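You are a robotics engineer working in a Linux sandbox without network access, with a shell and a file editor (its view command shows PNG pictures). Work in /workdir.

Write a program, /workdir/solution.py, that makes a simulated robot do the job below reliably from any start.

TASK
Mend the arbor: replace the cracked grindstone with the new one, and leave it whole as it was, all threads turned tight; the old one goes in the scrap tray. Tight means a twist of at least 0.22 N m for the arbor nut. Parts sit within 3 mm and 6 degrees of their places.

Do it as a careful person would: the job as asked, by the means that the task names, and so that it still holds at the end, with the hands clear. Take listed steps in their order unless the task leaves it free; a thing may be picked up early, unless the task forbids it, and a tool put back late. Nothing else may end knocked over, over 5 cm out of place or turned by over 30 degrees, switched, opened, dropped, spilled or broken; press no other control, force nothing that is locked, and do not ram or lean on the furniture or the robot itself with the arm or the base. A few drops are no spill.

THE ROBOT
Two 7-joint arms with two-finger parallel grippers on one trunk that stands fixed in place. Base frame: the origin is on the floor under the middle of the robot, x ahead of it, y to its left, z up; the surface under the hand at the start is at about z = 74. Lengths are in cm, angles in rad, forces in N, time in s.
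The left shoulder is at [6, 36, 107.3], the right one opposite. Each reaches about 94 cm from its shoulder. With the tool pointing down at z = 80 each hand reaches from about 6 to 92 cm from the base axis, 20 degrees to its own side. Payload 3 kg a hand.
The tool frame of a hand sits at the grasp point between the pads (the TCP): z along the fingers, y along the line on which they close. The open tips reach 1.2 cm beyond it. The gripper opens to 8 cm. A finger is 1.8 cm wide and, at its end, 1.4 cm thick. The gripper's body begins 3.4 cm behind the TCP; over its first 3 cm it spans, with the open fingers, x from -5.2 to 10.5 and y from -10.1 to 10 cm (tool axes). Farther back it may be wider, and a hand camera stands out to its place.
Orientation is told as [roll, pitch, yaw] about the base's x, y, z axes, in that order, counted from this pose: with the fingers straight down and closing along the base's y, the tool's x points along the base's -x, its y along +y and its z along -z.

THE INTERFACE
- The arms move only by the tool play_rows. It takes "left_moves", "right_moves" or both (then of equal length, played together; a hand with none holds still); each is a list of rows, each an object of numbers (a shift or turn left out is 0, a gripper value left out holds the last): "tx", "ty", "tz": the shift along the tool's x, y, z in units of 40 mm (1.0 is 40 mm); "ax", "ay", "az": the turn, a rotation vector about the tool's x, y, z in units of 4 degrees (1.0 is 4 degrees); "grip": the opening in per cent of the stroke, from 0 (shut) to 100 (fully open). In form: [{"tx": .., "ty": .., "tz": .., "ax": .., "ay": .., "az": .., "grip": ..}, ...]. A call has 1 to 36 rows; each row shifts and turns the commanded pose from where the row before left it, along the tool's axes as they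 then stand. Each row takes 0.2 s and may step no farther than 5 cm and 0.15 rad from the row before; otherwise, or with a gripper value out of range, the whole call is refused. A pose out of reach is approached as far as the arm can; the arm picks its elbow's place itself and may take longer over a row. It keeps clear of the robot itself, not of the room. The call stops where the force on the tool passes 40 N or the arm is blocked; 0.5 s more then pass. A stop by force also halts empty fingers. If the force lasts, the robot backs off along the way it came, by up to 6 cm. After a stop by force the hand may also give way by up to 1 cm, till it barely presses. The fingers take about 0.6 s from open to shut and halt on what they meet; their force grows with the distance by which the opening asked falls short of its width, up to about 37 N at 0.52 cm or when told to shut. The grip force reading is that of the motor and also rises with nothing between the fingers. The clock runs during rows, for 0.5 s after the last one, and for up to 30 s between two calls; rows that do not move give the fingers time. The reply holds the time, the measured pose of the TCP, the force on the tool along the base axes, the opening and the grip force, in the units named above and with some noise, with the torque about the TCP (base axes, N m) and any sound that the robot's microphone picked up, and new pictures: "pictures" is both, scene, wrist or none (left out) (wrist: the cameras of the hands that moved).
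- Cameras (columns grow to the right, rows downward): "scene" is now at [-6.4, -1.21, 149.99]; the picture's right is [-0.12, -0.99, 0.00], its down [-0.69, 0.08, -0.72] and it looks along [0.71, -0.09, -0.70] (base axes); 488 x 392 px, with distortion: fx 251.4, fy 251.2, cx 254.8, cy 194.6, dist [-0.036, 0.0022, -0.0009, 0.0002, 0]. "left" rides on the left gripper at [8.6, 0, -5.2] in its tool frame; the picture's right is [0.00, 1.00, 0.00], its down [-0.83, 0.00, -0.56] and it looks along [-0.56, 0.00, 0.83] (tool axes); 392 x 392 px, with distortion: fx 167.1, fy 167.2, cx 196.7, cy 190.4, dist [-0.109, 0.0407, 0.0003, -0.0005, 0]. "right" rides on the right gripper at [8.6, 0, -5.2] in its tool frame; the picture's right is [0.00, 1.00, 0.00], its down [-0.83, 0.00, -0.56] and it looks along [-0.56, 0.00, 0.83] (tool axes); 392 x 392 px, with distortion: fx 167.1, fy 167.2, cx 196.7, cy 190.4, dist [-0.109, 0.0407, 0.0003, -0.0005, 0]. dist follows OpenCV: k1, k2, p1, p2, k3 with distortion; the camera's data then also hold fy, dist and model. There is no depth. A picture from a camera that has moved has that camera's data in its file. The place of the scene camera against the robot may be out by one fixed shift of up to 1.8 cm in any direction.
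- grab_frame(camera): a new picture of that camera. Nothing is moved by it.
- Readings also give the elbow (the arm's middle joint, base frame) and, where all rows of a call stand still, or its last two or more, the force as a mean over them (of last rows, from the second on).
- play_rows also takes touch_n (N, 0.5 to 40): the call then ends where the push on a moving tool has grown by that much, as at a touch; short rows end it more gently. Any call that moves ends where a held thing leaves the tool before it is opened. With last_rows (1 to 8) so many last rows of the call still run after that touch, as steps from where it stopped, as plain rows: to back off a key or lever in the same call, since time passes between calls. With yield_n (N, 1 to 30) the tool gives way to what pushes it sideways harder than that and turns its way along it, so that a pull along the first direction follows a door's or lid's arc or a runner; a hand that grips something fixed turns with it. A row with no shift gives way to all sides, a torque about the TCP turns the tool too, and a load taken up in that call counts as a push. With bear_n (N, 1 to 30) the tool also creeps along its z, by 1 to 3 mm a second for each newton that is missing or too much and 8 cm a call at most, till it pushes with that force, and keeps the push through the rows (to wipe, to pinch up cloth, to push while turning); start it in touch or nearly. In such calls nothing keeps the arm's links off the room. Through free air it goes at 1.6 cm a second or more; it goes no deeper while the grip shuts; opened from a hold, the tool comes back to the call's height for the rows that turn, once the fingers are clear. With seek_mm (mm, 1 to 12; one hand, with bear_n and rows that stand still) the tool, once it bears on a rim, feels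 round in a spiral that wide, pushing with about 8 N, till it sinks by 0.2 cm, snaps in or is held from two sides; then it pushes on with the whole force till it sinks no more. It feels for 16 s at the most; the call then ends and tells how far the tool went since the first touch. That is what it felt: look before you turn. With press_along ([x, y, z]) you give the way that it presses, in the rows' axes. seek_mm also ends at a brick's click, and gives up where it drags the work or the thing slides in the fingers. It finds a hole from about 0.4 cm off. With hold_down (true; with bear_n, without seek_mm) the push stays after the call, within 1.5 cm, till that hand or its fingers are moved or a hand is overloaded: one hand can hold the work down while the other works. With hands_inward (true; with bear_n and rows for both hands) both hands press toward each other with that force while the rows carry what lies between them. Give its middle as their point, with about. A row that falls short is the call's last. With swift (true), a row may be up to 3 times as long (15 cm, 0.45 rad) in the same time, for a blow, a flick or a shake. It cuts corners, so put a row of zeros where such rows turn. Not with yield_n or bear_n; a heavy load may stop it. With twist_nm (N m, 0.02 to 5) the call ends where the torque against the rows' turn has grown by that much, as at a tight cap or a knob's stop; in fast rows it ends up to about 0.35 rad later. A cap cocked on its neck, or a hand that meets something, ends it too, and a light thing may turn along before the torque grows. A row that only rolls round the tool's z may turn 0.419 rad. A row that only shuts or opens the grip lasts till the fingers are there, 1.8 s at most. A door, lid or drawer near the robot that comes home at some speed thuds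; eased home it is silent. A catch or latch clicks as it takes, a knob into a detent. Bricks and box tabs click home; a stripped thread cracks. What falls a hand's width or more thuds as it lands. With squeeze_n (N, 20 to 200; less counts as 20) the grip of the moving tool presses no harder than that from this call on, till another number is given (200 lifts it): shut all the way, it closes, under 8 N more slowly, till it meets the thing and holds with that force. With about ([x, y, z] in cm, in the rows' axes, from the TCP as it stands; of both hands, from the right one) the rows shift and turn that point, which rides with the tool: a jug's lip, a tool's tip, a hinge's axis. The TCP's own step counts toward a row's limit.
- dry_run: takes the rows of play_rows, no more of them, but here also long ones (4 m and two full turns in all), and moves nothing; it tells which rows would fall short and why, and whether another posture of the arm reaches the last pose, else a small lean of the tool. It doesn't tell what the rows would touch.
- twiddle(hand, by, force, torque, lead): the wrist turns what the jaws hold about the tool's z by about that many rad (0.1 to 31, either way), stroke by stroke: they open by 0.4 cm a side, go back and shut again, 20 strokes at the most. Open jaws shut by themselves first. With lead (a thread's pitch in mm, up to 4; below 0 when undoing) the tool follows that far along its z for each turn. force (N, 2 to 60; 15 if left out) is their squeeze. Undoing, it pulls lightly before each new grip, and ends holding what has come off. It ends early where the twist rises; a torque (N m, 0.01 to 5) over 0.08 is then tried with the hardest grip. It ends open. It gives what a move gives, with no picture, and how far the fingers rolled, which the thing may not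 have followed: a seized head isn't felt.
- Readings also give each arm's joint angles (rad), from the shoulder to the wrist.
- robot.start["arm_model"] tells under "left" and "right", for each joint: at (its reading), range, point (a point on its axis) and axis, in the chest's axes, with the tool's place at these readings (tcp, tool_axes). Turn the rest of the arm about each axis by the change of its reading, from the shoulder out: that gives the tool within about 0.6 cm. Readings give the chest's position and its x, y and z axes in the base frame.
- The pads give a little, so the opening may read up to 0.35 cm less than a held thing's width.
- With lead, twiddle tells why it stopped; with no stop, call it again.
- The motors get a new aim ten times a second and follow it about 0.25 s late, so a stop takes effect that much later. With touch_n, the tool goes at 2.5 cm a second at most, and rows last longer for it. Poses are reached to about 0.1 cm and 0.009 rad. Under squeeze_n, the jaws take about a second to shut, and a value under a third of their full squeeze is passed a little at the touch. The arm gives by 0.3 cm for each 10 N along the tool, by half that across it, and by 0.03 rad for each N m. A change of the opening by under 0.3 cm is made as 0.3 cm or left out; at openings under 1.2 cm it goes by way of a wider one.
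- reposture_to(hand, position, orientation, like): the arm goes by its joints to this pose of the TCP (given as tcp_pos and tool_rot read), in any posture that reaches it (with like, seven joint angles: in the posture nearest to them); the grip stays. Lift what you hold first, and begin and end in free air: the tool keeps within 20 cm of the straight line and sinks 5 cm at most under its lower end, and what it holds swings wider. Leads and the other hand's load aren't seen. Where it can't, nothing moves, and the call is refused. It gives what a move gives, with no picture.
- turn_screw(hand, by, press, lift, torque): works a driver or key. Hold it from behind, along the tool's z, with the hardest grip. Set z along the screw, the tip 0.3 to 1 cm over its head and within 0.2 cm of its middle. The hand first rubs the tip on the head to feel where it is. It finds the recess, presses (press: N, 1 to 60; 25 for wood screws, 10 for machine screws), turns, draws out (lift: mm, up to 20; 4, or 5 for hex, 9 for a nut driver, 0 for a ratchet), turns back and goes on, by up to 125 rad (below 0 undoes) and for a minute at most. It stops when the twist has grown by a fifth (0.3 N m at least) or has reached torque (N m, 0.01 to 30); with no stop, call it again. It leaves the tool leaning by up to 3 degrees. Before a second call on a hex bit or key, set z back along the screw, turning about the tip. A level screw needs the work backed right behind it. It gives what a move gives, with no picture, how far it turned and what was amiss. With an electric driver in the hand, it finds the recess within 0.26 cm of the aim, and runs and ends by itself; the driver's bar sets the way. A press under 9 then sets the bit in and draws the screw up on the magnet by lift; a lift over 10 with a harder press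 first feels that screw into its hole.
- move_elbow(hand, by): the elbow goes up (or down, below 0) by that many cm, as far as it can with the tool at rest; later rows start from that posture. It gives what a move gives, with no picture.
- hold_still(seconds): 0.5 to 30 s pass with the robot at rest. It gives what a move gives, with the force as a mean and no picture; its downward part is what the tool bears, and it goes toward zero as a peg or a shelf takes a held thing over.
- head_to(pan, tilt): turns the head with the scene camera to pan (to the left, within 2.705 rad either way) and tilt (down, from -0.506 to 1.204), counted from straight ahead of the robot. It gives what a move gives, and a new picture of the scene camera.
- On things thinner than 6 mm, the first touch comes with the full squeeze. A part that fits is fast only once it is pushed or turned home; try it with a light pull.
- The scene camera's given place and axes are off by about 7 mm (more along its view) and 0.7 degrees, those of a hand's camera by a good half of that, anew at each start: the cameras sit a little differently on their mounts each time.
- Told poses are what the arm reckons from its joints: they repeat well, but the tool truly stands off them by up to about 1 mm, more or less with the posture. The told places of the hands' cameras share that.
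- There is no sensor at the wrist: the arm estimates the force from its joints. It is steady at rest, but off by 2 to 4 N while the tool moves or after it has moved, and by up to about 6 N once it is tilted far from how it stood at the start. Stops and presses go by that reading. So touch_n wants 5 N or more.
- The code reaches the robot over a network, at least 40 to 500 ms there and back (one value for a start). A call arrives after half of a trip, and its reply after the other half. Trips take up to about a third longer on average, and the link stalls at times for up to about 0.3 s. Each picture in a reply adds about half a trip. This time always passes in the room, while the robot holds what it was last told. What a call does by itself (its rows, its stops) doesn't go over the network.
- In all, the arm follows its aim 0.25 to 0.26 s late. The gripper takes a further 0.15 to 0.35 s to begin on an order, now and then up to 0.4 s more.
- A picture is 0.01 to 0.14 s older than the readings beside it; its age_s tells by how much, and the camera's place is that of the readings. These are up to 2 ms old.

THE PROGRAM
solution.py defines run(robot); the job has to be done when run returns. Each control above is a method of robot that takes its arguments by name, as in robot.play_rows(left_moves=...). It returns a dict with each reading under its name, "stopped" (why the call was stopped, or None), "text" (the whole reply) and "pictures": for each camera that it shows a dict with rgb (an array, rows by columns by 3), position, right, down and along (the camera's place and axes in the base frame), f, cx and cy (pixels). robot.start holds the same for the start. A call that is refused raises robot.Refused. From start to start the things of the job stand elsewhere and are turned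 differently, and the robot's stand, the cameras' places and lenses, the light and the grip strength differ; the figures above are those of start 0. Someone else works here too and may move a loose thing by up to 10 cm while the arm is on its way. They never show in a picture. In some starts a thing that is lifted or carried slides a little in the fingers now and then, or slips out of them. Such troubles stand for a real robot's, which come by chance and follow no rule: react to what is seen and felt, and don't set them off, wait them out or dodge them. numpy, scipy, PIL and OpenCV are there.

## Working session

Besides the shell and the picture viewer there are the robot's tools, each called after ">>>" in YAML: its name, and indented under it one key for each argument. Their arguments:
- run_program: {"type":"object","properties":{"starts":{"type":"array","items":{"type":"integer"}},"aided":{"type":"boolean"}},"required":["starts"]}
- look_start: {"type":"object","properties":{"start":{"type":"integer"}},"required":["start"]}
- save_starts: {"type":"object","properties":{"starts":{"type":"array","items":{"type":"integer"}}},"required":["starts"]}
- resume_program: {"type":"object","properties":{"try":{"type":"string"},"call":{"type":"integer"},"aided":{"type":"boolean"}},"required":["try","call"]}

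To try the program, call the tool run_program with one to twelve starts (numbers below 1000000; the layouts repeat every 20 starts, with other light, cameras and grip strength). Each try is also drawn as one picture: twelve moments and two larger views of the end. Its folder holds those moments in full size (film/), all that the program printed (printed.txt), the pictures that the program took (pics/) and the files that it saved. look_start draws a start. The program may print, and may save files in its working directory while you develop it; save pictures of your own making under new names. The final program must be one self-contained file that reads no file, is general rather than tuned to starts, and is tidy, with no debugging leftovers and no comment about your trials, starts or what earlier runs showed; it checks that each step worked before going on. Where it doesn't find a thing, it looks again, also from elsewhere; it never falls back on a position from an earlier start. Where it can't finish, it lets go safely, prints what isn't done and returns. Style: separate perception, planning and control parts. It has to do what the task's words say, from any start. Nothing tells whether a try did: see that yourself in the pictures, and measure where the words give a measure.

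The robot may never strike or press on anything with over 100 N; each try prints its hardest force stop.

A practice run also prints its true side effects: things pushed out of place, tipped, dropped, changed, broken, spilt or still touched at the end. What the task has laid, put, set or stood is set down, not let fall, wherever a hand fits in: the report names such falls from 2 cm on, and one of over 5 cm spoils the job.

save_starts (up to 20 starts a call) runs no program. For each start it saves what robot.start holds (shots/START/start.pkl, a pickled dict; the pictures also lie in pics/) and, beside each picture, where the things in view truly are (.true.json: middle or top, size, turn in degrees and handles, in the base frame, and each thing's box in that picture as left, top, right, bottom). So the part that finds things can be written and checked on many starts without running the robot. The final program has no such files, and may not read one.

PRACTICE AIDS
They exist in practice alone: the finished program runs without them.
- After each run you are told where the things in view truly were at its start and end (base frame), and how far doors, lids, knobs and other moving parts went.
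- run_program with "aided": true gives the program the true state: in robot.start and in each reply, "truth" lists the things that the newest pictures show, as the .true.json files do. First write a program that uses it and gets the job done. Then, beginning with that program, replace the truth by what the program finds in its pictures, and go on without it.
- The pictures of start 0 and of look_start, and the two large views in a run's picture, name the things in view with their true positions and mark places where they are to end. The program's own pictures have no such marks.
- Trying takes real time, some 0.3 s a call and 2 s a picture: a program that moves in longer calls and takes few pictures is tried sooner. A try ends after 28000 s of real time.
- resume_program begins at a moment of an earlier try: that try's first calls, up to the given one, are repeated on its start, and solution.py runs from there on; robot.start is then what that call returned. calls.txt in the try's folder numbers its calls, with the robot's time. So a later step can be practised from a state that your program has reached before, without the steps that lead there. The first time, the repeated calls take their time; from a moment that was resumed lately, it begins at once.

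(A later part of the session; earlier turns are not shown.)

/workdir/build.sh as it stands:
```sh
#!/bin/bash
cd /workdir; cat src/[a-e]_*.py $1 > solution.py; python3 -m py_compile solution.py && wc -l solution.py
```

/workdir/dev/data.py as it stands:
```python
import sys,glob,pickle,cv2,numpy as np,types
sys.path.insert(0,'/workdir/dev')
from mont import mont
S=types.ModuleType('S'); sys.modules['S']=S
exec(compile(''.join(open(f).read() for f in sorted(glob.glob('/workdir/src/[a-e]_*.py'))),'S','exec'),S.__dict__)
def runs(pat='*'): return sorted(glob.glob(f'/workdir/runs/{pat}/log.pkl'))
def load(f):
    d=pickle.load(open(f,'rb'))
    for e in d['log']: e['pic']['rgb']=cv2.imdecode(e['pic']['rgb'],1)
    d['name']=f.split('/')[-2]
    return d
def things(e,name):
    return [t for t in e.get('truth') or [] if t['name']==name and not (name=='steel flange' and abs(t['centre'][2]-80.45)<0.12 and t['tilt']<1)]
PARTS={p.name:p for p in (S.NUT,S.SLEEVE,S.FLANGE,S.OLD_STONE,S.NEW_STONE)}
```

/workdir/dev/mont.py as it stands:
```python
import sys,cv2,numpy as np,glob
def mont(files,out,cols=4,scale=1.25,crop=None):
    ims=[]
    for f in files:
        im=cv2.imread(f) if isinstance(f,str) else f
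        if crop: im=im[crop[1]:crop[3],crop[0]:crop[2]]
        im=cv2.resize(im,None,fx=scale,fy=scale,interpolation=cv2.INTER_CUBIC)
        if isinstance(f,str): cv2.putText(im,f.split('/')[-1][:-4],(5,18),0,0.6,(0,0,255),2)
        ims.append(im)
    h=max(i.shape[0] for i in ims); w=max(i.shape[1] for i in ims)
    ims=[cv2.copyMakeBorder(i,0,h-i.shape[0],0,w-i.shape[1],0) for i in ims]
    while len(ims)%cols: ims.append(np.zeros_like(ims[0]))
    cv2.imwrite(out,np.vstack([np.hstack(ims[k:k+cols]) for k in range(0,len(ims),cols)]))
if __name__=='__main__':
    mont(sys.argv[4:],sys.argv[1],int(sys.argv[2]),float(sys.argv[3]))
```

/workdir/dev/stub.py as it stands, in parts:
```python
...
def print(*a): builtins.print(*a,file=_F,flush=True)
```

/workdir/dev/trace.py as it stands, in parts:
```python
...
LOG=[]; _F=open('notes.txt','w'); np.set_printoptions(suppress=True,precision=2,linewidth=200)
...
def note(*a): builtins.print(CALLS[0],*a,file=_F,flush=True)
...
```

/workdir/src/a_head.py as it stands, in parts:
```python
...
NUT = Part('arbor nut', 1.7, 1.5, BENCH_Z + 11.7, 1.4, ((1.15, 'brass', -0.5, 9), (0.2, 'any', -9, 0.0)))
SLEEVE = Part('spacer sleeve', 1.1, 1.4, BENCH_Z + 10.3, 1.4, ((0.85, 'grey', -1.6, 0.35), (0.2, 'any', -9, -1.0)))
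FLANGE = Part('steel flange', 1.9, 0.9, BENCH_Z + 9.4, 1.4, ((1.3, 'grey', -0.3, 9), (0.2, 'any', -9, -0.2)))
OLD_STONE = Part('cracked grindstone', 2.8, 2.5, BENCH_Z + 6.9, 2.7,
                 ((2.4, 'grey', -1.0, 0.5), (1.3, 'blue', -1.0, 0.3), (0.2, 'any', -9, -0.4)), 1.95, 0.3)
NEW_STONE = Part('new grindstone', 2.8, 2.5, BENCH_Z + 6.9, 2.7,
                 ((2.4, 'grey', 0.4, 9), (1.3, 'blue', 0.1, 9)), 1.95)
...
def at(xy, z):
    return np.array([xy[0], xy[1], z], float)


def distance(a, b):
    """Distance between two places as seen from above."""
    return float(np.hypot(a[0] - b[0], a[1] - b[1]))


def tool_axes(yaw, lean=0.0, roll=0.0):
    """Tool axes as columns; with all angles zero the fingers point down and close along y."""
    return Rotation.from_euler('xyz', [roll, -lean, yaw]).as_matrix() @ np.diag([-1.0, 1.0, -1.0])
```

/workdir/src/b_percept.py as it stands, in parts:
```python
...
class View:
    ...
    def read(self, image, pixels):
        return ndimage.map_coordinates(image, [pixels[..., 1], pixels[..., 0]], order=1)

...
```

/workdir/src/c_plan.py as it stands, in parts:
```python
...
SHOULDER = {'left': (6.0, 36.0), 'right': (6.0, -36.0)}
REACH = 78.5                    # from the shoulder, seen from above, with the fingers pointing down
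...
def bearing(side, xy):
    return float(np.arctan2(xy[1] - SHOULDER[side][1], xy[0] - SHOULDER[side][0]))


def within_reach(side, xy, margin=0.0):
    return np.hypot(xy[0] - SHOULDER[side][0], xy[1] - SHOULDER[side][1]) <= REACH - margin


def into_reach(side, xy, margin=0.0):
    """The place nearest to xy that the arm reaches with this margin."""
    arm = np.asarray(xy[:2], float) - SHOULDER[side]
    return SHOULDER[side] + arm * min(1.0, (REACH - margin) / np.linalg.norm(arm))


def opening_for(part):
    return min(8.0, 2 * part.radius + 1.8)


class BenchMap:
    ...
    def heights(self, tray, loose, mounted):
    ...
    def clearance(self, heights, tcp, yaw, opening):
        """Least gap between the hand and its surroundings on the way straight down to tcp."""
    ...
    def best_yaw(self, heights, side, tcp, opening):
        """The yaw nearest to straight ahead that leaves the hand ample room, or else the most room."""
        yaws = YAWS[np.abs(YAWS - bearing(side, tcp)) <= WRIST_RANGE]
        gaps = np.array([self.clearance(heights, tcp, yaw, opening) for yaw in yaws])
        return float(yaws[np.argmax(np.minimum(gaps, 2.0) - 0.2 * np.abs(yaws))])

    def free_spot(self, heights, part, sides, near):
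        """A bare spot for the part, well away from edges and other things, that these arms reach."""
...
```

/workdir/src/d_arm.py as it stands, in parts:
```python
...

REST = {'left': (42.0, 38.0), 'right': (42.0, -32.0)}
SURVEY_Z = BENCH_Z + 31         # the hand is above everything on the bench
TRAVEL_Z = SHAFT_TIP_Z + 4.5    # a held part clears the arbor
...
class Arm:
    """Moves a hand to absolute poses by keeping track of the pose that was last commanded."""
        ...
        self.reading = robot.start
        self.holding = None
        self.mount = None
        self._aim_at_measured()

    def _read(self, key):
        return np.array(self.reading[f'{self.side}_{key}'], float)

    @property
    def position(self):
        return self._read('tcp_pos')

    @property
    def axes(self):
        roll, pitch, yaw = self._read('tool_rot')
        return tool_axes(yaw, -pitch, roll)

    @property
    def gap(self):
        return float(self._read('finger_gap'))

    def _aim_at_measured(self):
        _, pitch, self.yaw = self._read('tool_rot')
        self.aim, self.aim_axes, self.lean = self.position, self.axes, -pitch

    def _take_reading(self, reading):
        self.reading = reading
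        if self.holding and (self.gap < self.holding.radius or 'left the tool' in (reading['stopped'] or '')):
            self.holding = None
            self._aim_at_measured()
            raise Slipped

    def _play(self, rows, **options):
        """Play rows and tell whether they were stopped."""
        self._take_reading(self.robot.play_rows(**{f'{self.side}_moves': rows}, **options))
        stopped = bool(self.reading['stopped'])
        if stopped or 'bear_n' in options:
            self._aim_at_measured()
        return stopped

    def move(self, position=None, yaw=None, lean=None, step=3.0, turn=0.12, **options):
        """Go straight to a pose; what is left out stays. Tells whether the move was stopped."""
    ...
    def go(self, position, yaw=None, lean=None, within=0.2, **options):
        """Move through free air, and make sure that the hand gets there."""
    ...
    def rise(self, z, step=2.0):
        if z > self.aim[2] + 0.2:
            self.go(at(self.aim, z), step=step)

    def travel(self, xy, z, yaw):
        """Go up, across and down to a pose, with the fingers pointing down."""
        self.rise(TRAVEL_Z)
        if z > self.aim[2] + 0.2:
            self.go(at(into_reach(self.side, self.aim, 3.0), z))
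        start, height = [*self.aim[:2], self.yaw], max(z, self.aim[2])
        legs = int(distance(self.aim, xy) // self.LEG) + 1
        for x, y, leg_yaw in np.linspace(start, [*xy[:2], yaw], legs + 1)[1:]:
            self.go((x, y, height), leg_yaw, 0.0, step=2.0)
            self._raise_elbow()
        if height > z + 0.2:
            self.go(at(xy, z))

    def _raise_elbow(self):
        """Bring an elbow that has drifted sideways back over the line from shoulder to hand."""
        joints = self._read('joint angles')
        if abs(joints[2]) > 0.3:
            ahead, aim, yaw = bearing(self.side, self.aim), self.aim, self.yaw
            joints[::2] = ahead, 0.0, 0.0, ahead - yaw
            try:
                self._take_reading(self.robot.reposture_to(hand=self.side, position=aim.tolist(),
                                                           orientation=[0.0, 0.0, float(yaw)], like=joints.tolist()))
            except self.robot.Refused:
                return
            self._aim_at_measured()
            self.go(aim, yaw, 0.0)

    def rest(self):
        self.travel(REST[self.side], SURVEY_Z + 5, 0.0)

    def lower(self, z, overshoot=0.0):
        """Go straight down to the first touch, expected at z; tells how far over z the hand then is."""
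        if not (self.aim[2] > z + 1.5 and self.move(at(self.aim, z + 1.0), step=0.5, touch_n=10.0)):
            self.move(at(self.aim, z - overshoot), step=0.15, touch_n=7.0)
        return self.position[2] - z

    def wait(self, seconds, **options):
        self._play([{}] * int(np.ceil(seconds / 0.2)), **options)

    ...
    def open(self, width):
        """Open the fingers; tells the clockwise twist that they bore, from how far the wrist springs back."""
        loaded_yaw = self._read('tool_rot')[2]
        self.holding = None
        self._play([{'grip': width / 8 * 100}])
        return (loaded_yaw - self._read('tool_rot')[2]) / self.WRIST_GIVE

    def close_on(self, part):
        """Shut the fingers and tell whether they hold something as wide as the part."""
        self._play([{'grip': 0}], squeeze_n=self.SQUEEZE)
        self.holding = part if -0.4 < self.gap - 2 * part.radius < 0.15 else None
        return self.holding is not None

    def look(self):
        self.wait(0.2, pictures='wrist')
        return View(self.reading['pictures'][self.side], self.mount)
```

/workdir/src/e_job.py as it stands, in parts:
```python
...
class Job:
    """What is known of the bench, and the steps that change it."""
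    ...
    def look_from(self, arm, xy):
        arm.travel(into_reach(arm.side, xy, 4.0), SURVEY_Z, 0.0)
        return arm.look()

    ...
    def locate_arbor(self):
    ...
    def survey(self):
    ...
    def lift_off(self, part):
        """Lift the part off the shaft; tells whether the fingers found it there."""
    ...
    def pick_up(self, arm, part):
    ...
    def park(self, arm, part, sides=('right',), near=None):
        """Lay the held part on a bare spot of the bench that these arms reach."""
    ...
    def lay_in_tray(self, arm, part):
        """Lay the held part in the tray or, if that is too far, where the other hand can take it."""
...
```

View /workdir/runs/024_start5/film.png

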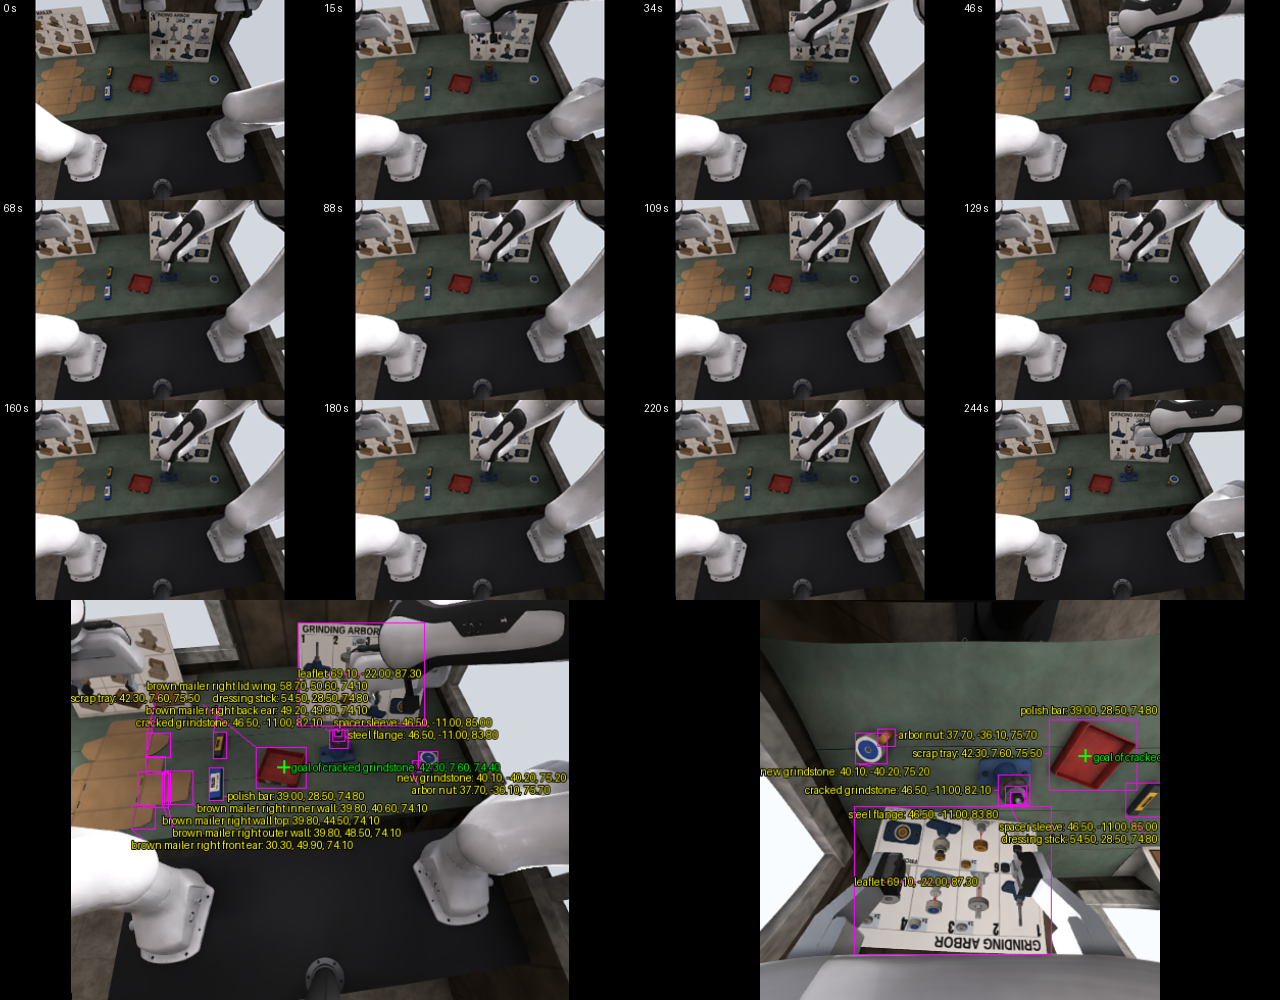

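```bash
cd /workdir && cat > dev/t3.py <<'E'

def run(robot):
    A=Arm(robot,'right')
    def s(tag):
        t=[t for t in robot.grab_frame(camera='right')['truth'] if t['name']=='arbor nut'][0]
        print(tag,A.position,A.gap,A.reading['right_force'],A.reading['right_grasp_force'],t['centre'],t['tilt'],A.reading['stopped'])
    s('start'); A.close_on(NUT); s('closed'); A.wait(1); s('wait')
    A.open(5.2); s('open'); A.close_on(NUT); s('closed'); A.rise(80); s('up')
E
./build.sh dev/t3.py
```

```text
884 solution.py
```

>>> resume_program:
  try: "024_start13"
  call: 310
  aided: true

```text
start 13: the program ran to its end; ended at 607 s after 11 calls; force stops 0; side effects: arbor nut is still touched; picture: runs/025_start13/film.png
truly, at the start (base frame, cm): new grindstone middle [74.1, -27.6, 75.2], turned -179.0 degrees; steel flange middle [76.5, -11.0, 83.8], turned -90.0 degrees; arbor nut middle [76.5, -11.0, 86.4], turned -90.0 degrees; cracked grindstone middle [76.5, -11.0, 82.1], turned -90.0 degrees; arbor tray top [81.2, 10.5, 74.4], turned -112.0 degrees; polish bar middle [69.0, 28.5, 74.8], turned 3.0 degrees; scrap tray middle [81.2, 10.5, 75.5], turned -112.0 degrees
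truly, at the end (base frame, cm): steel flange middle [76.5, -11.0, 80.5], turned -90.0 degrees; new grindstone middle [76.5, -11.0, 82.2], turned -179.0 degrees; steel flange middle [76.5, -10.9, 83.9], turned -90.0 degrees; arbor nut middle [65.4, -0.3, 79.2], turned -65.0 degrees; cracked grindstone middle [80.5, 11.1, 75.6], turned -78.0 degrees; arbor tray top [81.2, 10.5, 74.4], turned -112.0 degrees; scrap tray middle [81.2, 10.5, 75.5], turned -112.0 degrees; polish bar middle [69.0, 28.5, 74.8], turned 3.0 degrees; dressing stick middle [84.5, 28.5, 74.8], turned -4.0 degrees; leaflet middle [106.0, -7.1, 87.3], turned -105.0 degrees; brown mailer right inner wall middle [69.8, 40.6, 74.1], turned to 0.0 degrees (shut 90.0, open 0.0); brown mailer right front ear middle [60.3, 49.9, 74.1], turned to -0.0 degrees (shut 90.0, open 0.0)
truly, parts that move: brown mailer right inner wall turns from 90 (shut) to 0 (open) degrees: 0 at the start, 0 to 0 on the way, 0 at the end; brown mailer right front ear turns from 90 (shut) to 0 (open) degrees: -0 at the start, -0 to -0 on the way, -0 at the end; brown mailer right wall top turns from 90 (shut) to 0 (open) degrees: 0 at the start, 0 to 0 on the way, 0 at the end; brown mailer right outer wall turns from 90 (shut) to 0 (open) degrees: -0 at the start, -0 to -0 on the way, -0 at the end; brown mailer right back ear turns from 90 (shut) to 0 (open) degrees: 0 at the start, 0 to 0 on the way, 0 at the end; brown mailer right lid wing turns from 90 (shut) to 0 (open) degrees: 0 at the start, 0 to 0 on the way, 0 at the end
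start [65.47 -0.2  75.45] 5.18 [0.8, 1.2, 2.0] 0.0 [65.4, -0.1, 74.7] 0 None
closed [65.45 -0.25 75.46] 3.33 [0.5, 0.7, 1.4] 33.4 [65.4, -0.2, 74.8] 0 None
wait [65.45 -0.24 75.46] 3.33 [0.4, 0.6, 1.4] 32.9 [65.4, -0.2, 74.8] 0 None
open [65.45 -0.24 75.46] 5.24 [0.3, 0.9, 1.4] 0.1 [65.4, -0.2, 74.7] 0 None
closed [65.45 -0.24 75.46] 3.33 [0.4, 1.1, 1.3] 32.6 [65.4, -0.2, 74.8] 0 None
up [65.4  -0.28 79.94] 3.33 [-1.1, 1.2, -0.1] 33.1 [65.4, -0.3, 79.2] 0 None
```

```bash
cd /workdir && cat > dev/kin.py <<'E'
import sys; sys.path.insert(0,'/workdir/dev')
from data import *
from scipy.spatial.transform import Rotation as R
from scipy.optimize import least_squares
np.set_printoptions(suppress=True,precision=2,linewidth=200)
d=pickle.load(open('/workdir/shots/5/start.pkl','rb')); M=d['arm_model']['right']
J=M['joints'] if 'joints' in M else None
C=np.array(d['chest position'])
def fk(q):
    T=np.eye(3); t=np.zeros(3); pts=[]; axs=[]
    for j,a in zip(J,q):
        p=T@np.array(j['point'])+t; ax=T@np.array(j['axis']); pts.append(p+C); axs.append(ax)
        r=R.from_rotvec(ax*(a-j['at'])).as_matrix(); T=r@T; t=r@(t-p)+p
    return T@np.array(M['tcp'])+t+C, T@np.array(M['tool_axes']).T, np.array(pts), np.array(axs)
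def ik(p,yaw,j1,lean=0):
    az=S.bearing('right',p)
    def f(x):
        P,A,_,_=fk([j1,*x]); return np.r_[(P-p)/20,R.from_matrix(A@S.tool_axes(yaw,lean).T).as_rotvec()]
    r=least_squares(f,[0,az-j1,2,0,1,az-yaw]); return np.r_[j1,r.x],r.cost
if __name__=='__main__':
    print([j['range'] for j in J]); print(fk(d['right_joint angles'])[0],fk(d['right_joint angles'])[2][3],d['right_elbow'])
    for p in ((37.5,-21,105),(33,-11,91),(33,-11,76),(46.5,-11,88),(42,8,77),(42,8,91),(40,-40,76),(40,-46,76),(60,-20,88),(60,5,77),(71,-21,88)):
        az=S.bearing('right',p); print(p,'az %.2f r %.0f'%(az,S.distance(p,(6,-36))))
        for j1 in (az,az/2,0,-0.3):
            q,c=ik(np.array(p),0,j1); P=fk(q)[2]; print('    ',q,'%.0e'%c,'elbow',P[3])
E
python3 dev/kin.py
```

```text
Traceback (most recent call last):
  File "/workdir/dev/kin.py", line 21, in <module>
    print([j['range'] for j in J]); print(fk(d['right_joint angles'])[0],fk(d['right_joint angles'])[2][3],d['right_elbow'])
                               ^
TypeError: 'NoneType' object is not iterable
```

```bash
cd /workdir && python3 -c "
import pickle
print(pickle.load(open('shots/5/start.pkl','rb'))['arm_model']['right'])"
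```

```text
{'at': [-0.11729, -0.25272, -0.00681, 2.27975, -0.00192, 1.11561, -0.12287], 'range': [[-2.86234, 2.86234], [-1.72788, 1.72788], [-2.86234, 2.86234], [0.10472, 3.03687], [-2.86234, 2.86234], [-0.57596, 3.12414], [-3.64774, 2.07694]], 'point': [[6.0, -36.0, 0.0], [6.0, -36.0, 0.0], [-1.85, -35.08, 30.6], [6.08, -36.07, 32.66], [43.9, -40.76, 23.15], [43.9, -40.76, 23.15], [52.62, -41.83, 12.44]], 'axis': [[0.0, 0.0, 1.0], [0.1169, 0.9931, 0.0], [-0.2484, 0.0292, 0.9682], [0.1235, 0.9923, 0.0017], [0.8909, -0.1101, -0.4406], [0.1227, 0.9924, 0.0], [-0.001, 0.0002, -1.0]], 'slides': [False, False, False, False, False, False, False], 'tcp': [52.61, -41.83, 2.44], 'tool_axes': [[-1.0, 0.0, 0.0011], [0.0, 1.0, 0.0002], [-0.001, 0.0002, -1.0]]}
```

```bash
cd /workdir && sed -i "s/^J=M.*/J=[dict(at=a,range=r,point=p,axis=x) for a,r,p,x in zip(M['at'],M['range'],M['point'],M['axis'])]/" dev/kin.py && python3 dev/kin.py
```

```text
[[-2.86234, 2.86234], [-1.72788, 1.72788], [-2.86234, 2.86234], [0.10472, 3.03687], [-2.86234, 2.86234], [-0.57596, 3.12414], [-3.64774, 2.07694]]
[ 52.64 -41.83 109.77] [  6.07 -36.07 139.94] [6.11, -36.1, 140.01]
(37.5, -21, 105) az 0.44 r 35
     [ 0.44 -0.61 -0.    2.71 -0.    1.04  0.44] 2e-30 elbow [ -4.13 -40.83 137.95]
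     [ 0.22 -0.62  0.21  2.7   0.14  1.05  0.33] 5e-30 elbow [ -5.88 -36.9  137.69]
     [ 0.   -0.66  0.42  2.7   0.29  1.08  0.2 ] 2e-29 elbow [ -7.47 -32.62 136.84]
     [-0.3  -0.78  0.69  2.68  0.51  1.17  0.02] 1e-27 elbow [ -9.36 -25.74 134.21]
(33, -11, 91) az 0.75 r 37
     [ 0.75 -0.23 -0.    2.82 -0.    0.56  0.75] 5e-29 elbow [  6.51 -35.53 139.93]
     [ 0.37 -0.25  0.41  2.82  0.19  0.57  0.61] 1e-24 elbow [  4.28 -33.14 139.77]
     [ 0.   -0.32  0.83  2.8   0.42  0.6   0.45] 1e-30 elbow [  1.24 -29.93 139.01]
     [-0.3  -0.5   1.17  2.77  0.73  0.72  0.23] 3e-29 elbow [ -3.4  -25.14 136.61]
(33, -11, 76) az 0.75 r 37
     [ 0.75  0.32 -0.    2.77 -0.    0.05  0.75] 3e-24 elbow [ 19.09 -23.89 134.64]
     [ 0.37  0.35  0.21  2.72 -0.72  0.11  1.29] 1e-24 elbow [ 22.48 -27.73 134.24]
     [ 0.    0.42  0.51  2.67 -1.09  0.23  1.55] 5e-22 elbow [ 25.34 -31.96 133.28]
     [-0.3   0.53  0.78  2.64 -1.3   0.38  1.68] 5e-30 elbow [ 27.79 -36.69 131.59]
(46.5, -11, 88) az 0.55 r 48
     [ 0.55  0.13 -0.    2.48 -0.    0.53  0.55] 6e-30 elbow [ 16.37 -29.61 137.58]
     [ 0.28  0.13  0.27  2.48 -0.07  0.53  0.6 ] 6e-30 elbow [ 16.98 -30.61 137.56]
     [ 0.    0.15  0.54  2.48 -0.15  0.54  0.66] 3e-28 elbow [ 17.7  -31.78 137.48]
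     [-0.3   0.19  0.82  2.48 -0.27  0.55  0.75] 3e-24 elbow [ 18.8  -33.62 137.23]
(42, 8, 77) az 0.89 r 57
     [ 0.89  0.59 -0.    2.12 -0.    0.44  0.89] 3e-25 elbow [ 21.43 -17.14 129.03]
     [ 0.44  0.64  0.41  2.09 -0.52  0.5   1.24] 4e-29 elbow [ 27.24 -22.32 127.98]
     [ 0.    0.89  0.86  2.04 -1.05  0.75  1.55] 2e-18 elbow [ 33.89 -29.72 123.07]
     [-0.3   1.41  1.28  2.   -1.54  1.24  1.68] 3e-30 elbow [ 38.5  -37.78 110.01]
(42, 8, 91) az 0.89 r 57
     [ 0.89  0.28 -0.    2.15 -0.    0.71  0.89] 7e-20 elbow [ 16.57 -23.08 135.35]
     [ 0.44  0.31  0.45  2.14 -0.2   0.73  1.02] 1e-30 elbow [ 19.63 -25.58 135.07]
     [ 0.    0.45  0.91  2.12 -0.51  0.79  1.23] 1e-24 elbow [ 24.37 -29.49 133.49]
     [-0.3   0.83  1.29  2.08 -0.96  1.04  1.5 ] 2e-26 elbow [ 32.08 -35.76 126.94]
(40, -40, 76) az -0.12 r 34
     [-0.12  0.3  -0.    2.84  0.    0.   -0.12] 1e-22 elbow [ 23.01 -38.   135.09]
     [-0.06  0.3  -0.    2.84  0.22  0.   -0.28] 4e-20 elbow [ 23.13 -37.03 135.07]
     [ 0.    0.3  -0.02  2.83  0.4   0.01 -0.42] 2e-21 elbow [ 23.26 -36.14 135.01]
     [-0.3   0.31  0.04  2.81 -0.56  0.02  0.3 ] 9e-22 elbow [ 22.73 -40.8  134.92]
(40, -46, 76) az -0.29 r 35
     [-0.29  0.31 -0.    2.81  0.    0.02 -0.29] 3e-21 elbow [ 22.74 -40.93 134.89]
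     [-0.14  0.31 -0.05  2.79  0.39  0.04 -0.58] 5e-19 elbow [ 23.36 -38.88 134.8 ]
     [ 0.    0.33 -0.13  2.77  0.67  0.06 -0.79] 3e-21 elbow [ 23.86 -37.04 134.6 ]
     [-0.3   0.31  0.    2.81 -0.04  0.02 -0.26] 2e-26 elbow [ 22.68 -41.13 134.89]
(60, -20, 88) az 0.29 r 56
     [ 0.29  0.33 -0.    2.17 -0.    0.64  0.29] 1e-30 elbow [ 23.22 -30.9  134.56]
     [ 0.14  0.33  0.14  2.17 -0.08  0.64  0.34] 1e-30 elbow [ 23.62 -32.26 134.52]
     [ 0.    0.34  0.29  2.17 -0.16  0.65  0.4 ] 5e-31 elbow [ 24.03 -33.67 134.41]
     [-0.3   0.39  0.59  2.16 -0.35  0.68  0.53] 5e-26 elbow [ 24.99 -37.09 133.83]
(60, 5, 77) az 0.65 r 68
     [ 0.65  0.82 -0.    1.65  0.    0.67  0.65] 9e-27 elbow [ 28.91 -18.61 122.76]
     [ 0.32  0.87  0.37  1.64 -0.43  0.72  0.9 ] 9e-21 elbow [ 32.66 -23.91 121.77]
     [ 0.    1.05  0.78  1.59 -0.91  0.89  1.13] 4e-28 elbow [ 36.35 -30.18 117.84]
     [-0.3   1.7   1.48  1.56 -1.7   1.48  1.27] 2e-18 elbow [ 38.26 -37.38 102.41]
(71, -21, 88) az 0.23 r 67
     [ 0.23  0.58 -0.    1.74  0.    0.81  0.23] 6e-18 elbow [ 29.71 -30.53 129.07]
     [ 0.11  0.59  0.13  1.74 -0.1   0.82  0.29] 8e-32 elbow [ 30.09 -32.2  129.01]
     [ 0.    0.6   0.26  1.74 -0.2   0.83  0.35] 2e-30 elbow [ 30.48 -33.91 128.8 ]
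     [-0.3   0.69  0.61  1.72 -0.49  0.89  0.52] 6e-27 elbow [ 31.59 -38.98 127.35]
```

```bash
cd /workdir && python3 - <<'E'
import sys; sys.path.insert(0,'dev')
from data import *
d=load('runs/024_start5/log.pkl'); L=d['log']
for e in L[-3:]: print(e['tag'],e['tcp'],things(e,'arbor nut'))
im=np.hstack([cv2.resize(e['pic']['rgb'][40:260,40:350],None,fx=2,fy=2,interpolation=cv2.INTER_CUBIC) for e in L[-3:-1]])
cv2.imwrite('view/a.png',im[...,::-1])
E
cat dev/mont.py
```

```text
pick_up [ 41.46 -16.02  91.28] [{'name': 'arbor nut', 'centre': [37.7, -36.1, 75.7], 'size': [3.4, 3.4, 1.5], 'yaw': -48.0, 'tilt': 90, 'foot_top_z': [73.3, 78.1]}]
look_from [ 37.53 -16.03 105.07] [{'name': 'arbor nut', 'centre': [37.7, -36.1, 75.7], 'size': [3.4, 3.4, 1.5], 'yaw': -48.0, 'tilt': 90, 'foot_top_z': [73.3, 78.1]}]
look_from [ 37.5   -7.02 105.04] [{'name': 'arbor nut', 'centre': [37.7, -36.1, 75.7], 'size': [3.4, 3.4, 1.5], 'yaw': -48.0, 'tilt': 90, 'foot_top_z': [73.3, 78.1]}]
import sys,cv2,numpy as np,glob
def mont(files,out,cols=4,scale=1.25,crop=None):
    ims=[]
    for f in files:
        im=cv2.imread(f) if isinstance(f,str) else f
        if crop: im=im[crop[1]:crop[3],crop[0]:crop[2]]
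        im=cv2.resize(im,None,fx=scale,fy=scale,interpolation=cv2.INTER_CUBIC)
        if isinstance(f,str): cv2.putText(im,f.split('/')[-1][:-4],(5,18),0,0.6,(0,0,255),2)
        ims.append(im)
    h=max(i.shape[0] for i in ims); w=max(i.shape[1] for i in ims)
    ims=[cv2.copyMakeBorder(i,0,h-i.shape[0],0,w-i.shape[1],0) for i in ims]
    while len(ims)%cols: ims.append(np.zeros_like(ims[0]))
    cv2.imwrite(out,np.vstack([np.hstack(ims[k:k+cols]) for k in range(0,len(ims),cols)]))
if __name__=='__main__':
    mont(sys.argv[4:],sys.argv[1],int(sys.argv[2]),float(sys.argv[3]))
```

View /workdir/view/a.png

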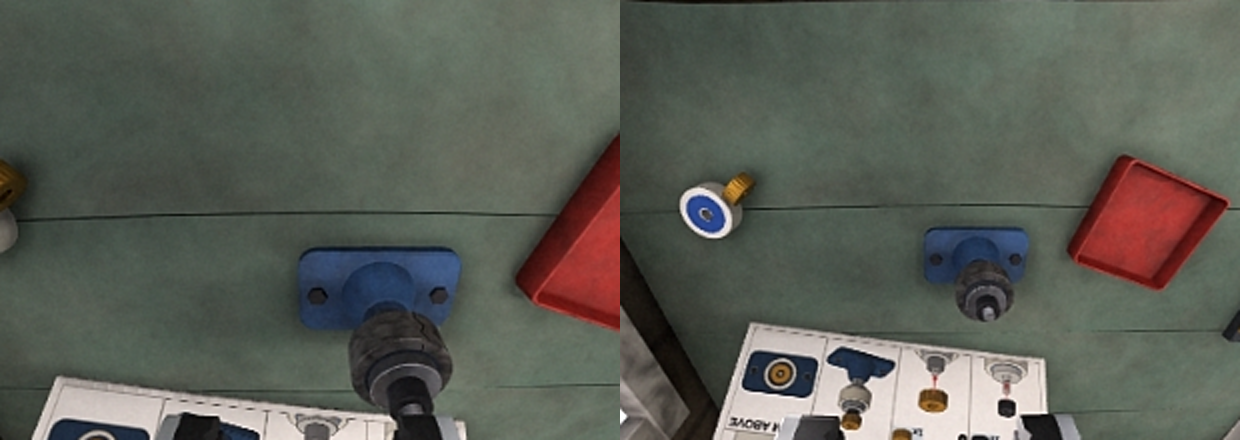

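```bash
cd /workdir && python3 - <<'E'
p='src/d_arm.py'; s=open(p).read()
s=s.replace("'right': (42.0, -32.0)}","'right': (50.0, -30.0)}")
a=s.index("    def _raise_elbow(self):"); b=s.index("    def rest(self):")
s=s[:a]+'''    def _tuck_elbow(self):
        """Keep the elbow from drifting outward: the first and third joints share the arm's bearing."""
        joints, ahead, aim, yaw = self._read('joint angles'), bearing(self.side, self.aim), self.aim, self.yaw
        if abs(joints[0] - 0.4 * ahead) > 0.25:
            joints[::2] = 0.4 * ahead, 0.6 * ahead, 0.0, ahead - yaw
            with suppress(self.robot.Refused):
                self._take_reading(self.robot.reposture_to(hand=self.side, position=aim.tolist(),
                                                           orientation=[0.0, 0.0, float(yaw)], like=joints.tolist()))
                self._aim_at_measured()
                self.go(aim, yaw, 0.0)

'''+s[b:]
s=s.replace("self._raise_elbow()","self._tuck_elbow()")
s=s.replace('''        self._play([{'grip': 0}], squeeze_n=self.SQUEEZE)
        self.holding = part if -0.4 < self.gap - 2 * part.radius < 0.15 else None
''','''        self._play([{'grip': 0}], squeeze_n=self.SQUEEZE)
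        self.holding = part if self.squeezes and -0.4 < self.gap - 2 * part.radius < 0.15 else None
''')
s=s.replace('''    def _aim_at_measured(self):''','''    @property
    def squeezes(self):
        """Whether the fingers press on something between them."""
        return self.gap > 0.4 and self._read('grasp_force') > 12.0

    def _aim_at_measured(self):''')
s=s.replace("if self.holding and (self.gap < self.holding.radius or 'left the tool' in (reading['stopped'] or '')):","if self.holding and (not self.squeezes or 'left the tool' in (reading['stopped'] or '')):")
open(p,'w').write(s)
p='src/c_plan.py'; s=open(p).read()
a=s.index("def into_reach"); b=s.index("def opening_for")
s=s[:a]+'''def into_reach(side, xy, margin=0.0, least=0.0):
    """The place nearest to xy that the arm reaches with this margin, at least that far from the shoulder."""
    arm = np.asarray(xy[:2], float) - SHOULDER[side]
    length = np.linalg.norm(arm)
    return SHOULDER[side] + arm * np.clip(length, least, REACH - margin) / length


'''+s[b:]
open(p,'w').write(s)
p='src/e_job.py'; s=open(p).read()
s=s.replace("arm.travel(into_reach(arm.side, xy, 4.0), SURVEY_Z, 0.0)","arm.travel(into_reach(arm.side, xy, 4.0, least=42.0), SURVEY_Z, 0.0)")
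open(p,'w').write(s)
E
cat dev/trace.py > dev/drop.py; cat >> dev/drop.py <<'E'

def truth_of(job,part,A):
    def f(r): return [t for t in r['truth'] if t['name']==part.name and not (part==FLANGE and abs(t['centre'][2]-80.45)<0.12 and t['tilt']<1)]
    A.look(); t=f(A.reading) or f(job.robot.grab_frame(camera='scene'))
    for off in ((-6,0),(-6,-18),(-6,15),(8,0)):
        if not t: job.look_from(A,job.axis+off); t=f(A.reading)
    return t[0] if t else None
def drop(job,A,part,ang,d):
    A.travel(job.axis,TRAVEL_Z,0.0)
    way=A.aim_axes.T@np.array([np.cos(ang),np.sin(ang),0]); n=int(d//2)+1
    rows=[dict(zip(('tx','ty','tz'),map(float,way*s/4))) for s in [d/n]*n+[1.5]]
    rows[-1]['grip']=100
    A.holding=None; A._play(rows); A._aim_at_measured(); A.wait(2.5)
def recover(job,A,part):
    for k in range(4):
        t=truth_of(job,part,A)
        if t is None or t['centre'][2]<70 or not within_reach('right',t['centre']): note('LOST',t); return False
        c=np.array(t['centre']); note('REST' if k==0 else 'THEN',part.name,c-at(job.axis,74),'tilt',t['tilt'],'yaw',t['yaw'])
        if distance(c,job.axis)<0.5:
            A.travel(job.axis,TRAVEL_Z,0.0); A.open(opening_for(part)); A.lower(c[2]-part.height/2+part.grip); A.close_on(part); A.rise(TRAVEL_Z); return True
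        H=job.heights(part)
        flat=t['tilt']<3
        if not flat or c[2]>74.2+part.height/2 or k==0:
            ys=[y for y in (-1.0,1.0,0.0) if job.map.clearance(H,at(c,TRAVEL_Z),y,5)>1] or [job.map.best_yaw(H,'right',at(c,TRAVEL_Z),5)]
            for y in (ys if not flat or c[2]>74.2+part.height/2 else ys[-1:]):
                A.travel(c,TRAVEL_Z,y); A.open(8); A.look(); LOG[-1]['tag']='tumble'; LOG[-1]['part']=part.name
        if t['tilt']>80:
            phi=np.radians(t['yaw'])+np.pi/2; a=np.array([np.cos(phi),np.sin(phi),0]); best=None
            for s in (1,-1):
              for q in np.arange(-4,5)*np.pi/2:
                y=phi+q
                if abs(y)>1.6: continue
                half=0.9 if round(q/(np.pi/2))%2==0 else 1.4
                p0=c-s*a*(part.height/2+half+0.6); p0[2]=c[2]+part.radius*0.62+1.2; p1=p0+s*a*(0.6+part.radius*1.3)
                g=min(job.map.clearance(H,p,y,0) for p in (p0,p1))
                if best is None or min(g,2)-0.2*abs(y)>best[0]: best=(min(g,2)-0.2*abs(y),y,p0,p1)
            _,y,p0,p1=best; note('  topple',best)
            A.travel(p0,TRAVEL_Z,y); A.open(0); A.lower(p0[2]); A.move(p1,step=0.25,touch_n=10); A.rise(p0[2]+6)
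            continue
        tcp=at(c,max(c[2]+part.grip-part.height/2,75.4)); y=job.map.best_yaw(H,'right',tcp,opening_for(part))
        A.travel(c,TRAVEL_Z,y); A.open(opening_for(part)); A.lower(tcp[2]); ok=A.close_on(part); note('  grip',ok,A.gap)
        A.rise(TRAVEL_Z)
        if ok and flat: return True
        if A.squeezes:
            spot=job.map.free_spot(H,part,('right',),job.axis); A.travel(spot,TRAVEL_Z,0.0); A.lower(74+part.grip+1,overshoot=1.5)
        A.open(opening_for(part)); A.rise(TRAVEL_Z)
    return False
def run(robot):
    job=Job(robot); A=job.right; rng=np.random.default_rng(int(robot.start['right_tcp_pos'][0]*100))
    try:
        job.locate_arbor(); job.survey()
        for part in (NUT,SLEEVE,FLANGE,OLD_STONE,NEW_STONE):
            if part==NEW_STONE: job.pick_up(A,part)
            else: job.lift_off(part)
            ok=True
            for i in range(4):
                ang=rng.choice([-90,-135,180,135,90]); d=rng.uniform(1.5,8)
                note('DROP',part.name,ang,round(d,1))
                try:
                    drop(job,A,part,np.radians(ang),d); ok=recover(job,A,part)
                except Slipped: A.open(8); ok=recover(job,A,part)
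                if not ok: break
            if ok: job.lay_in_tray(A,part) if part==OLD_STONE else job.park(A,part)
    except (Trouble,Slipped) as e: note('TROUBLE',e)
    finally: pickle.dump(dict(log=LOG,axis=job.axis),open('log.pkl','wb'))
E
./build.sh dev/drop.py
```

```text
1012 solution.py
```

>>> run_program:
  starts: [1,3]
  aided: true

```text
start 1: the program ran to its end; ended at 567 s after 292 calls; force stops 0; side effects: arbor stone on the floor; arbor worn was dropped, not set down; arbor flange1 was dropped, not set down; arbor nut was dropped, not set down; picture: runs/026_start1/film.png
truly, at the start (base frame, cm): new grindstone middle [52.0, -25.6, 75.2], turned -51.0 degrees; steel flange middle [66.5, -11.0, 83.8], turned -90.0 degrees; spacer sleeve middle [66.5, -11.0, 85.0], turned -90.0 degrees; arbor nut middle [66.5, -11.0, 86.4], turned -90.0 degrees; cracked grindstone middle [66.5, -11.0, 82.1], turned -90.0 degrees; arbor tray top [62.3, 5.1, 74.4], turned -86.0 degrees; polish bar middle [59.0, 28.5, 74.8], turned 3.0 degrees; scrap tray middle [62.3, 5.1, 75.5], turned -86.0 degrees; dressing stick middle [74.5, 28.5, 74.8], turned -4.0 degrees; brown mailer right inner wall middle [59.7, 40.6, 74.1], turned to 0.0 degrees (shut 90.0, open 0.0); brown mailer right wall top middle [59.7, 44.5, 74.1], turned to 0.0 degrees (shut 90.0, open 0.0)
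truly, at the end (base frame, cm): 
truly, parts that move: brown mailer right inner wall turns from 90 (shut) to 0 (open) degrees: 0 at the start, 0 to 0 on the way, 0 at the end; brown mailer right wall top turns from 90 (shut) to 0 (open) degrees: 0 at the start, 0 to 0 on the way, 0 at the end; brown mailer right front ear turns from 90 (shut) to 0 (open) degrees: -0 at the start, -0 to -0 on the way, -0 at the end; brown mailer right outer wall turns from 90 (shut) to 0 (open) degrees: -0 at the start, -0 to -0 on the way, -0 at the end; brown mailer front wall turns from 90 (shut) to 0 (open) degrees: -0 at the start, -0 to -0 on the way, -0 at the end

start 3: the program ran to its end; ended at 287 s after 138 calls; force stops 1, the hardest at 40 N; side effects: none; picture: runs/026_start3/film.png
truly, at the start (base frame, cm): new grindstone middle [57.3, -22.2, 75.2], turned -159.0 degrees; steel flange middle [66.5, -11.0, 83.8], turned -90.0 degrees; spacer sleeve middle [66.5, -11.0, 85.0], turned -90.0 degrees; arbor nut middle [66.5, -11.0, 86.4], turned -90.0 degrees; cracked grindstone middle [66.5, -11.0, 82.1], turned -90.0 degrees; arbor tray top [61.0, 8.9, 74.4], turned -63.0 degrees; polish bar middle [59.0, 28.5, 74.8], turned 3.0 degrees; scrap tray middle [61.0, 8.9, 75.5], turned -63.0 degrees
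truly, at the end (base frame, cm): new grindstone middle [57.3, -22.2, 75.2], turned -159.0 degrees; steel flange middle [66.5, -11.0, 83.8], turned -90.0 degrees; arbor nut middle [80.3, -53.2, 75.7], turned 132.0 degrees; cracked grindstone middle [66.5, -11.0, 82.1], turned -90.0 degrees; arbor tray top [61.0, 8.9, 74.4], turned -63.0 degrees; brown mailer right front ear middle [50.3, 49.9, 74.1], turned to -0.0 degrees (shut 90.0, open 0.0); brown mailer right inner wall middle [59.7, 40.6, 74.1], turned to 0.0 degrees (shut 90.0, open 0.0); polish bar middle [59.0, 28.5, 74.8], turned 3.0 degrees; brown mailer right wall top middle [59.7, 44.5, 74.1], turned to 0.0 degrees (shut 90.0, open 0.0); brown mailer right outer wall middle [59.7, 48.5, 74.1], turned to -0.0 degrees (shut 90.0, open 0.0); brown mailer front wall middle [50.2, 62.0, 74.1], turned to -0.0 degrees (shut 90.0, open 0.0)
truly, parts that move: brown mailer right inner wall turns from 90 (shut) to 0 (open) degrees: 0 at the start, 0 to 0 on the way, 0 at the end; brown mailer right front ear turns from 90 (shut) to 0 (open) degrees: -0 at the start, -0 to -0 on the way, -0 at the end; brown mailer right wall top turns from 90 (shut) to 0 (open) degrees: 0 at the start, 0 to 0 on the way, 0 at the end; brown mailer right outer wall turns from 90 (shut) to 0 (open) degrees: -0 at the start, -0 to -0 on the way, -0 at the end; brown mailer front wall turns from 90 (shut) to 0 (open) degrees: -0 at the start, -0 to -0 on the way, -0 at the end
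```

```bash
cd /workdir && for s in 1 3; do echo == $s; grep -E "DROP|REST|THEN|LOST|TROUBLE|topple|grip|!!|STOP.*(limit|block)" runs/026_start$s/notes.txt | cut -c1-200; done
```

```text
== 1
120 DROP arbor nut -90 4.5
124 REST arbor nut [  0.7 -20.3   0.7] tilt 0 yaw -62.0
133   grip True 3.3
134 DROP arbor nut 180 3.5
139 REST arbor nut [-14.8  -0.    0.7] tilt 0 yaw -64.0
147   grip True 3.31
148 DROP arbor nut 180 4.2
153 REST arbor nut [-6.6 -0.   0.7] tilt 0 yaw -65.0
160   grip False 0.0
164 THEN arbor nut [-6.6 -0.   0.7] tilt 0 yaw -65.0
168   grip False 0.0
171 THEN arbor nut [-6.6 -0.   0.7] tilt 0 yaw -65.0
175   grip False 0.0
178 THEN arbor nut [-6.6 -0.   0.7] tilt 0 yaw -65.0
182   grip False 0.0
190 DROP spacer sleeve -90 6.6
194 REST spacer sleeve [ 0.  -8.1  0.7] tilt 0 yaw -91.0
202   grip True 2.07
203 DROP spacer sleeve 135 3.4
207 LOST {'name': 'spacer sleeve', 'centre': [6.1, -19.3, 5.3], 'size': [2.2, 2.2, 1.4], 'yaw': -124.0, 'tilt': 0, 'foot_top_z': [4.6, 6.0]}
213 DROP steel flange 90 3.3
231 LOST None
239 DROP cracked grindstone -90 2.7
256 LOST None
271 DROP new grindstone -90 1.5
289 LOST None
== 3
117 DROP arbor nut 180 5.9
121 REST arbor nut [-8.01  0.09  0.7 ] tilt 0 yaw -66.0
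129   grip True 3.36
130 DROP arbor nut -90 4.1
134 REST arbor nut [ 13.79 -42.21   1.7 ] tilt 90 yaw 132.0
138    STOP stopped in row 3 (right hand): the force on the tool passed its limit at 40 N (the reading [77.77, -45.01, 90.96]
138 TROUBLE the right arm met something on its way
```

```bash
cd /workdir && cat dev/trace.py > dev/pose.py; cat >> dev/pose.py <<'E'

def truth_of(job,part,A):
    def f(r): return [t for t in r['truth'] if t['name']==part.name and not (part==FLANGE and abs(t['centre'][2]-80.45)<0.12 and t['tilt']<1)]
    A.look(); t=f(A.reading) or f(job.robot.grab_frame(camera='scene'))
    return t[0] if t else None
def shots(job,A,part):
    t=truth_of(job,part,A); c=np.array(t['centre']); note('REST',part.name,c-at(job.axis,74),'tilt',t['tilt'],'yaw',t['yaw'])
    A.open(8)
    for off in ((-2,-18),(-8,0),(-2,14)):
        job.look_from(A,job.axis+off); LOG[-1]['tag']='far'; LOG[-1]['part']=part.name
    for d in ((-3,-5),(-3,5),(2,0)):
        A.travel(c[:2]+d,TRAVEL_Z,0.0); A.look(); LOG[-1]['tag']='near'; LOG[-1]['part']=part.name
    return c,t
def grab(A,part,c,yaw,lean,ground=74):
    A.travel(c,TRAVEL_Z,yaw); A.open(opening_for(part)); A.go(A.aim,lean=lean)
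    h=A.lower(max(c[2]+0.3,ground+1.25*np.cos(lean)+0.9*abs(np.sin(lean))+0.15)); ok=A.close_on(part); note('  grip',ok,A.gap,h); A.rise(84)
def put(A,part,spot,yaw,lean,z=None):
    A.travel(spot,TRAVEL_Z,yaw); A.go(A.aim,lean=lean); A.go(at(spot,80)); h=A.lower(76.5,overshoot=1.6); A.open(2*part.radius+1); A.wait(1); A.rise(TRAVEL_Z); A.go(A.aim,lean=0)
def run(robot):
    job=Job(robot); A=job.right; rng=np.random.default_rng(int(robot.start['right_tcp_pos'][0]*100))
    try:
        job.locate_arbor(); job.survey()
        for part in (NUT,SLEEVE,FLANGE,OLD_STONE,NEW_STONE):
            if part!=NEW_STONE: job.lift_off(part)
            else: job.pick_up(A,part)
            spot=job.map.free_spot(job.heights(part),part,('right',),job.axis); job.park(A,part); c=job.loose.pop(part)+(0,0,part.height/2)
            grab(A,part,c,0,0.42); put(A,part,c,rng.uniform(-0.8,0.8),-0.95)
            c,t=shots(job,A,part)
            if t['tilt']>80:
                y=(np.radians(t['yaw'])+np.pi)%np.pi-np.pi/2
                grab(A,part,c,y,0.4); put(A,part,spot,0,-0.45); c,t=shots(job,A,part)
            if t['tilt']>5: continue
            grab(A,part,c,0,0.4)
            a=rng.choice([0,0,0.5,1.2]); d=(3.5/np.cos(a) if a<1 else 6/np.sin(a))+part.radius*rng.uniform(0.1,0.6); p=job.axis+d*np.array([-np.cos(a),-np.sin(a)])
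            A.travel(p,TRAVEL_Z,a); A.go(A.aim,lean=0.4); h=A.lower(76.8,overshoot=0.5); note('  edge',a,d,h); A.open(2*part.radius+1); A.wait(1); A.rise(TRAVEL_Z); A.go(A.aim,lean=0)
            c,t=shots(job,A,part)
            if t['tilt']>80: continue
            grab(A,part,c,a,0.4)
            if A.holding:
                job.park(A,part)
    except (Trouble,Slipped) as e: note('TROUBLE',e)
    finally: pickle.dump(dict(log=LOG,axis=job.axis),open('log.pkl','wb'))
E
./build.sh dev/pose.py
```

```text
989 solution.py
```

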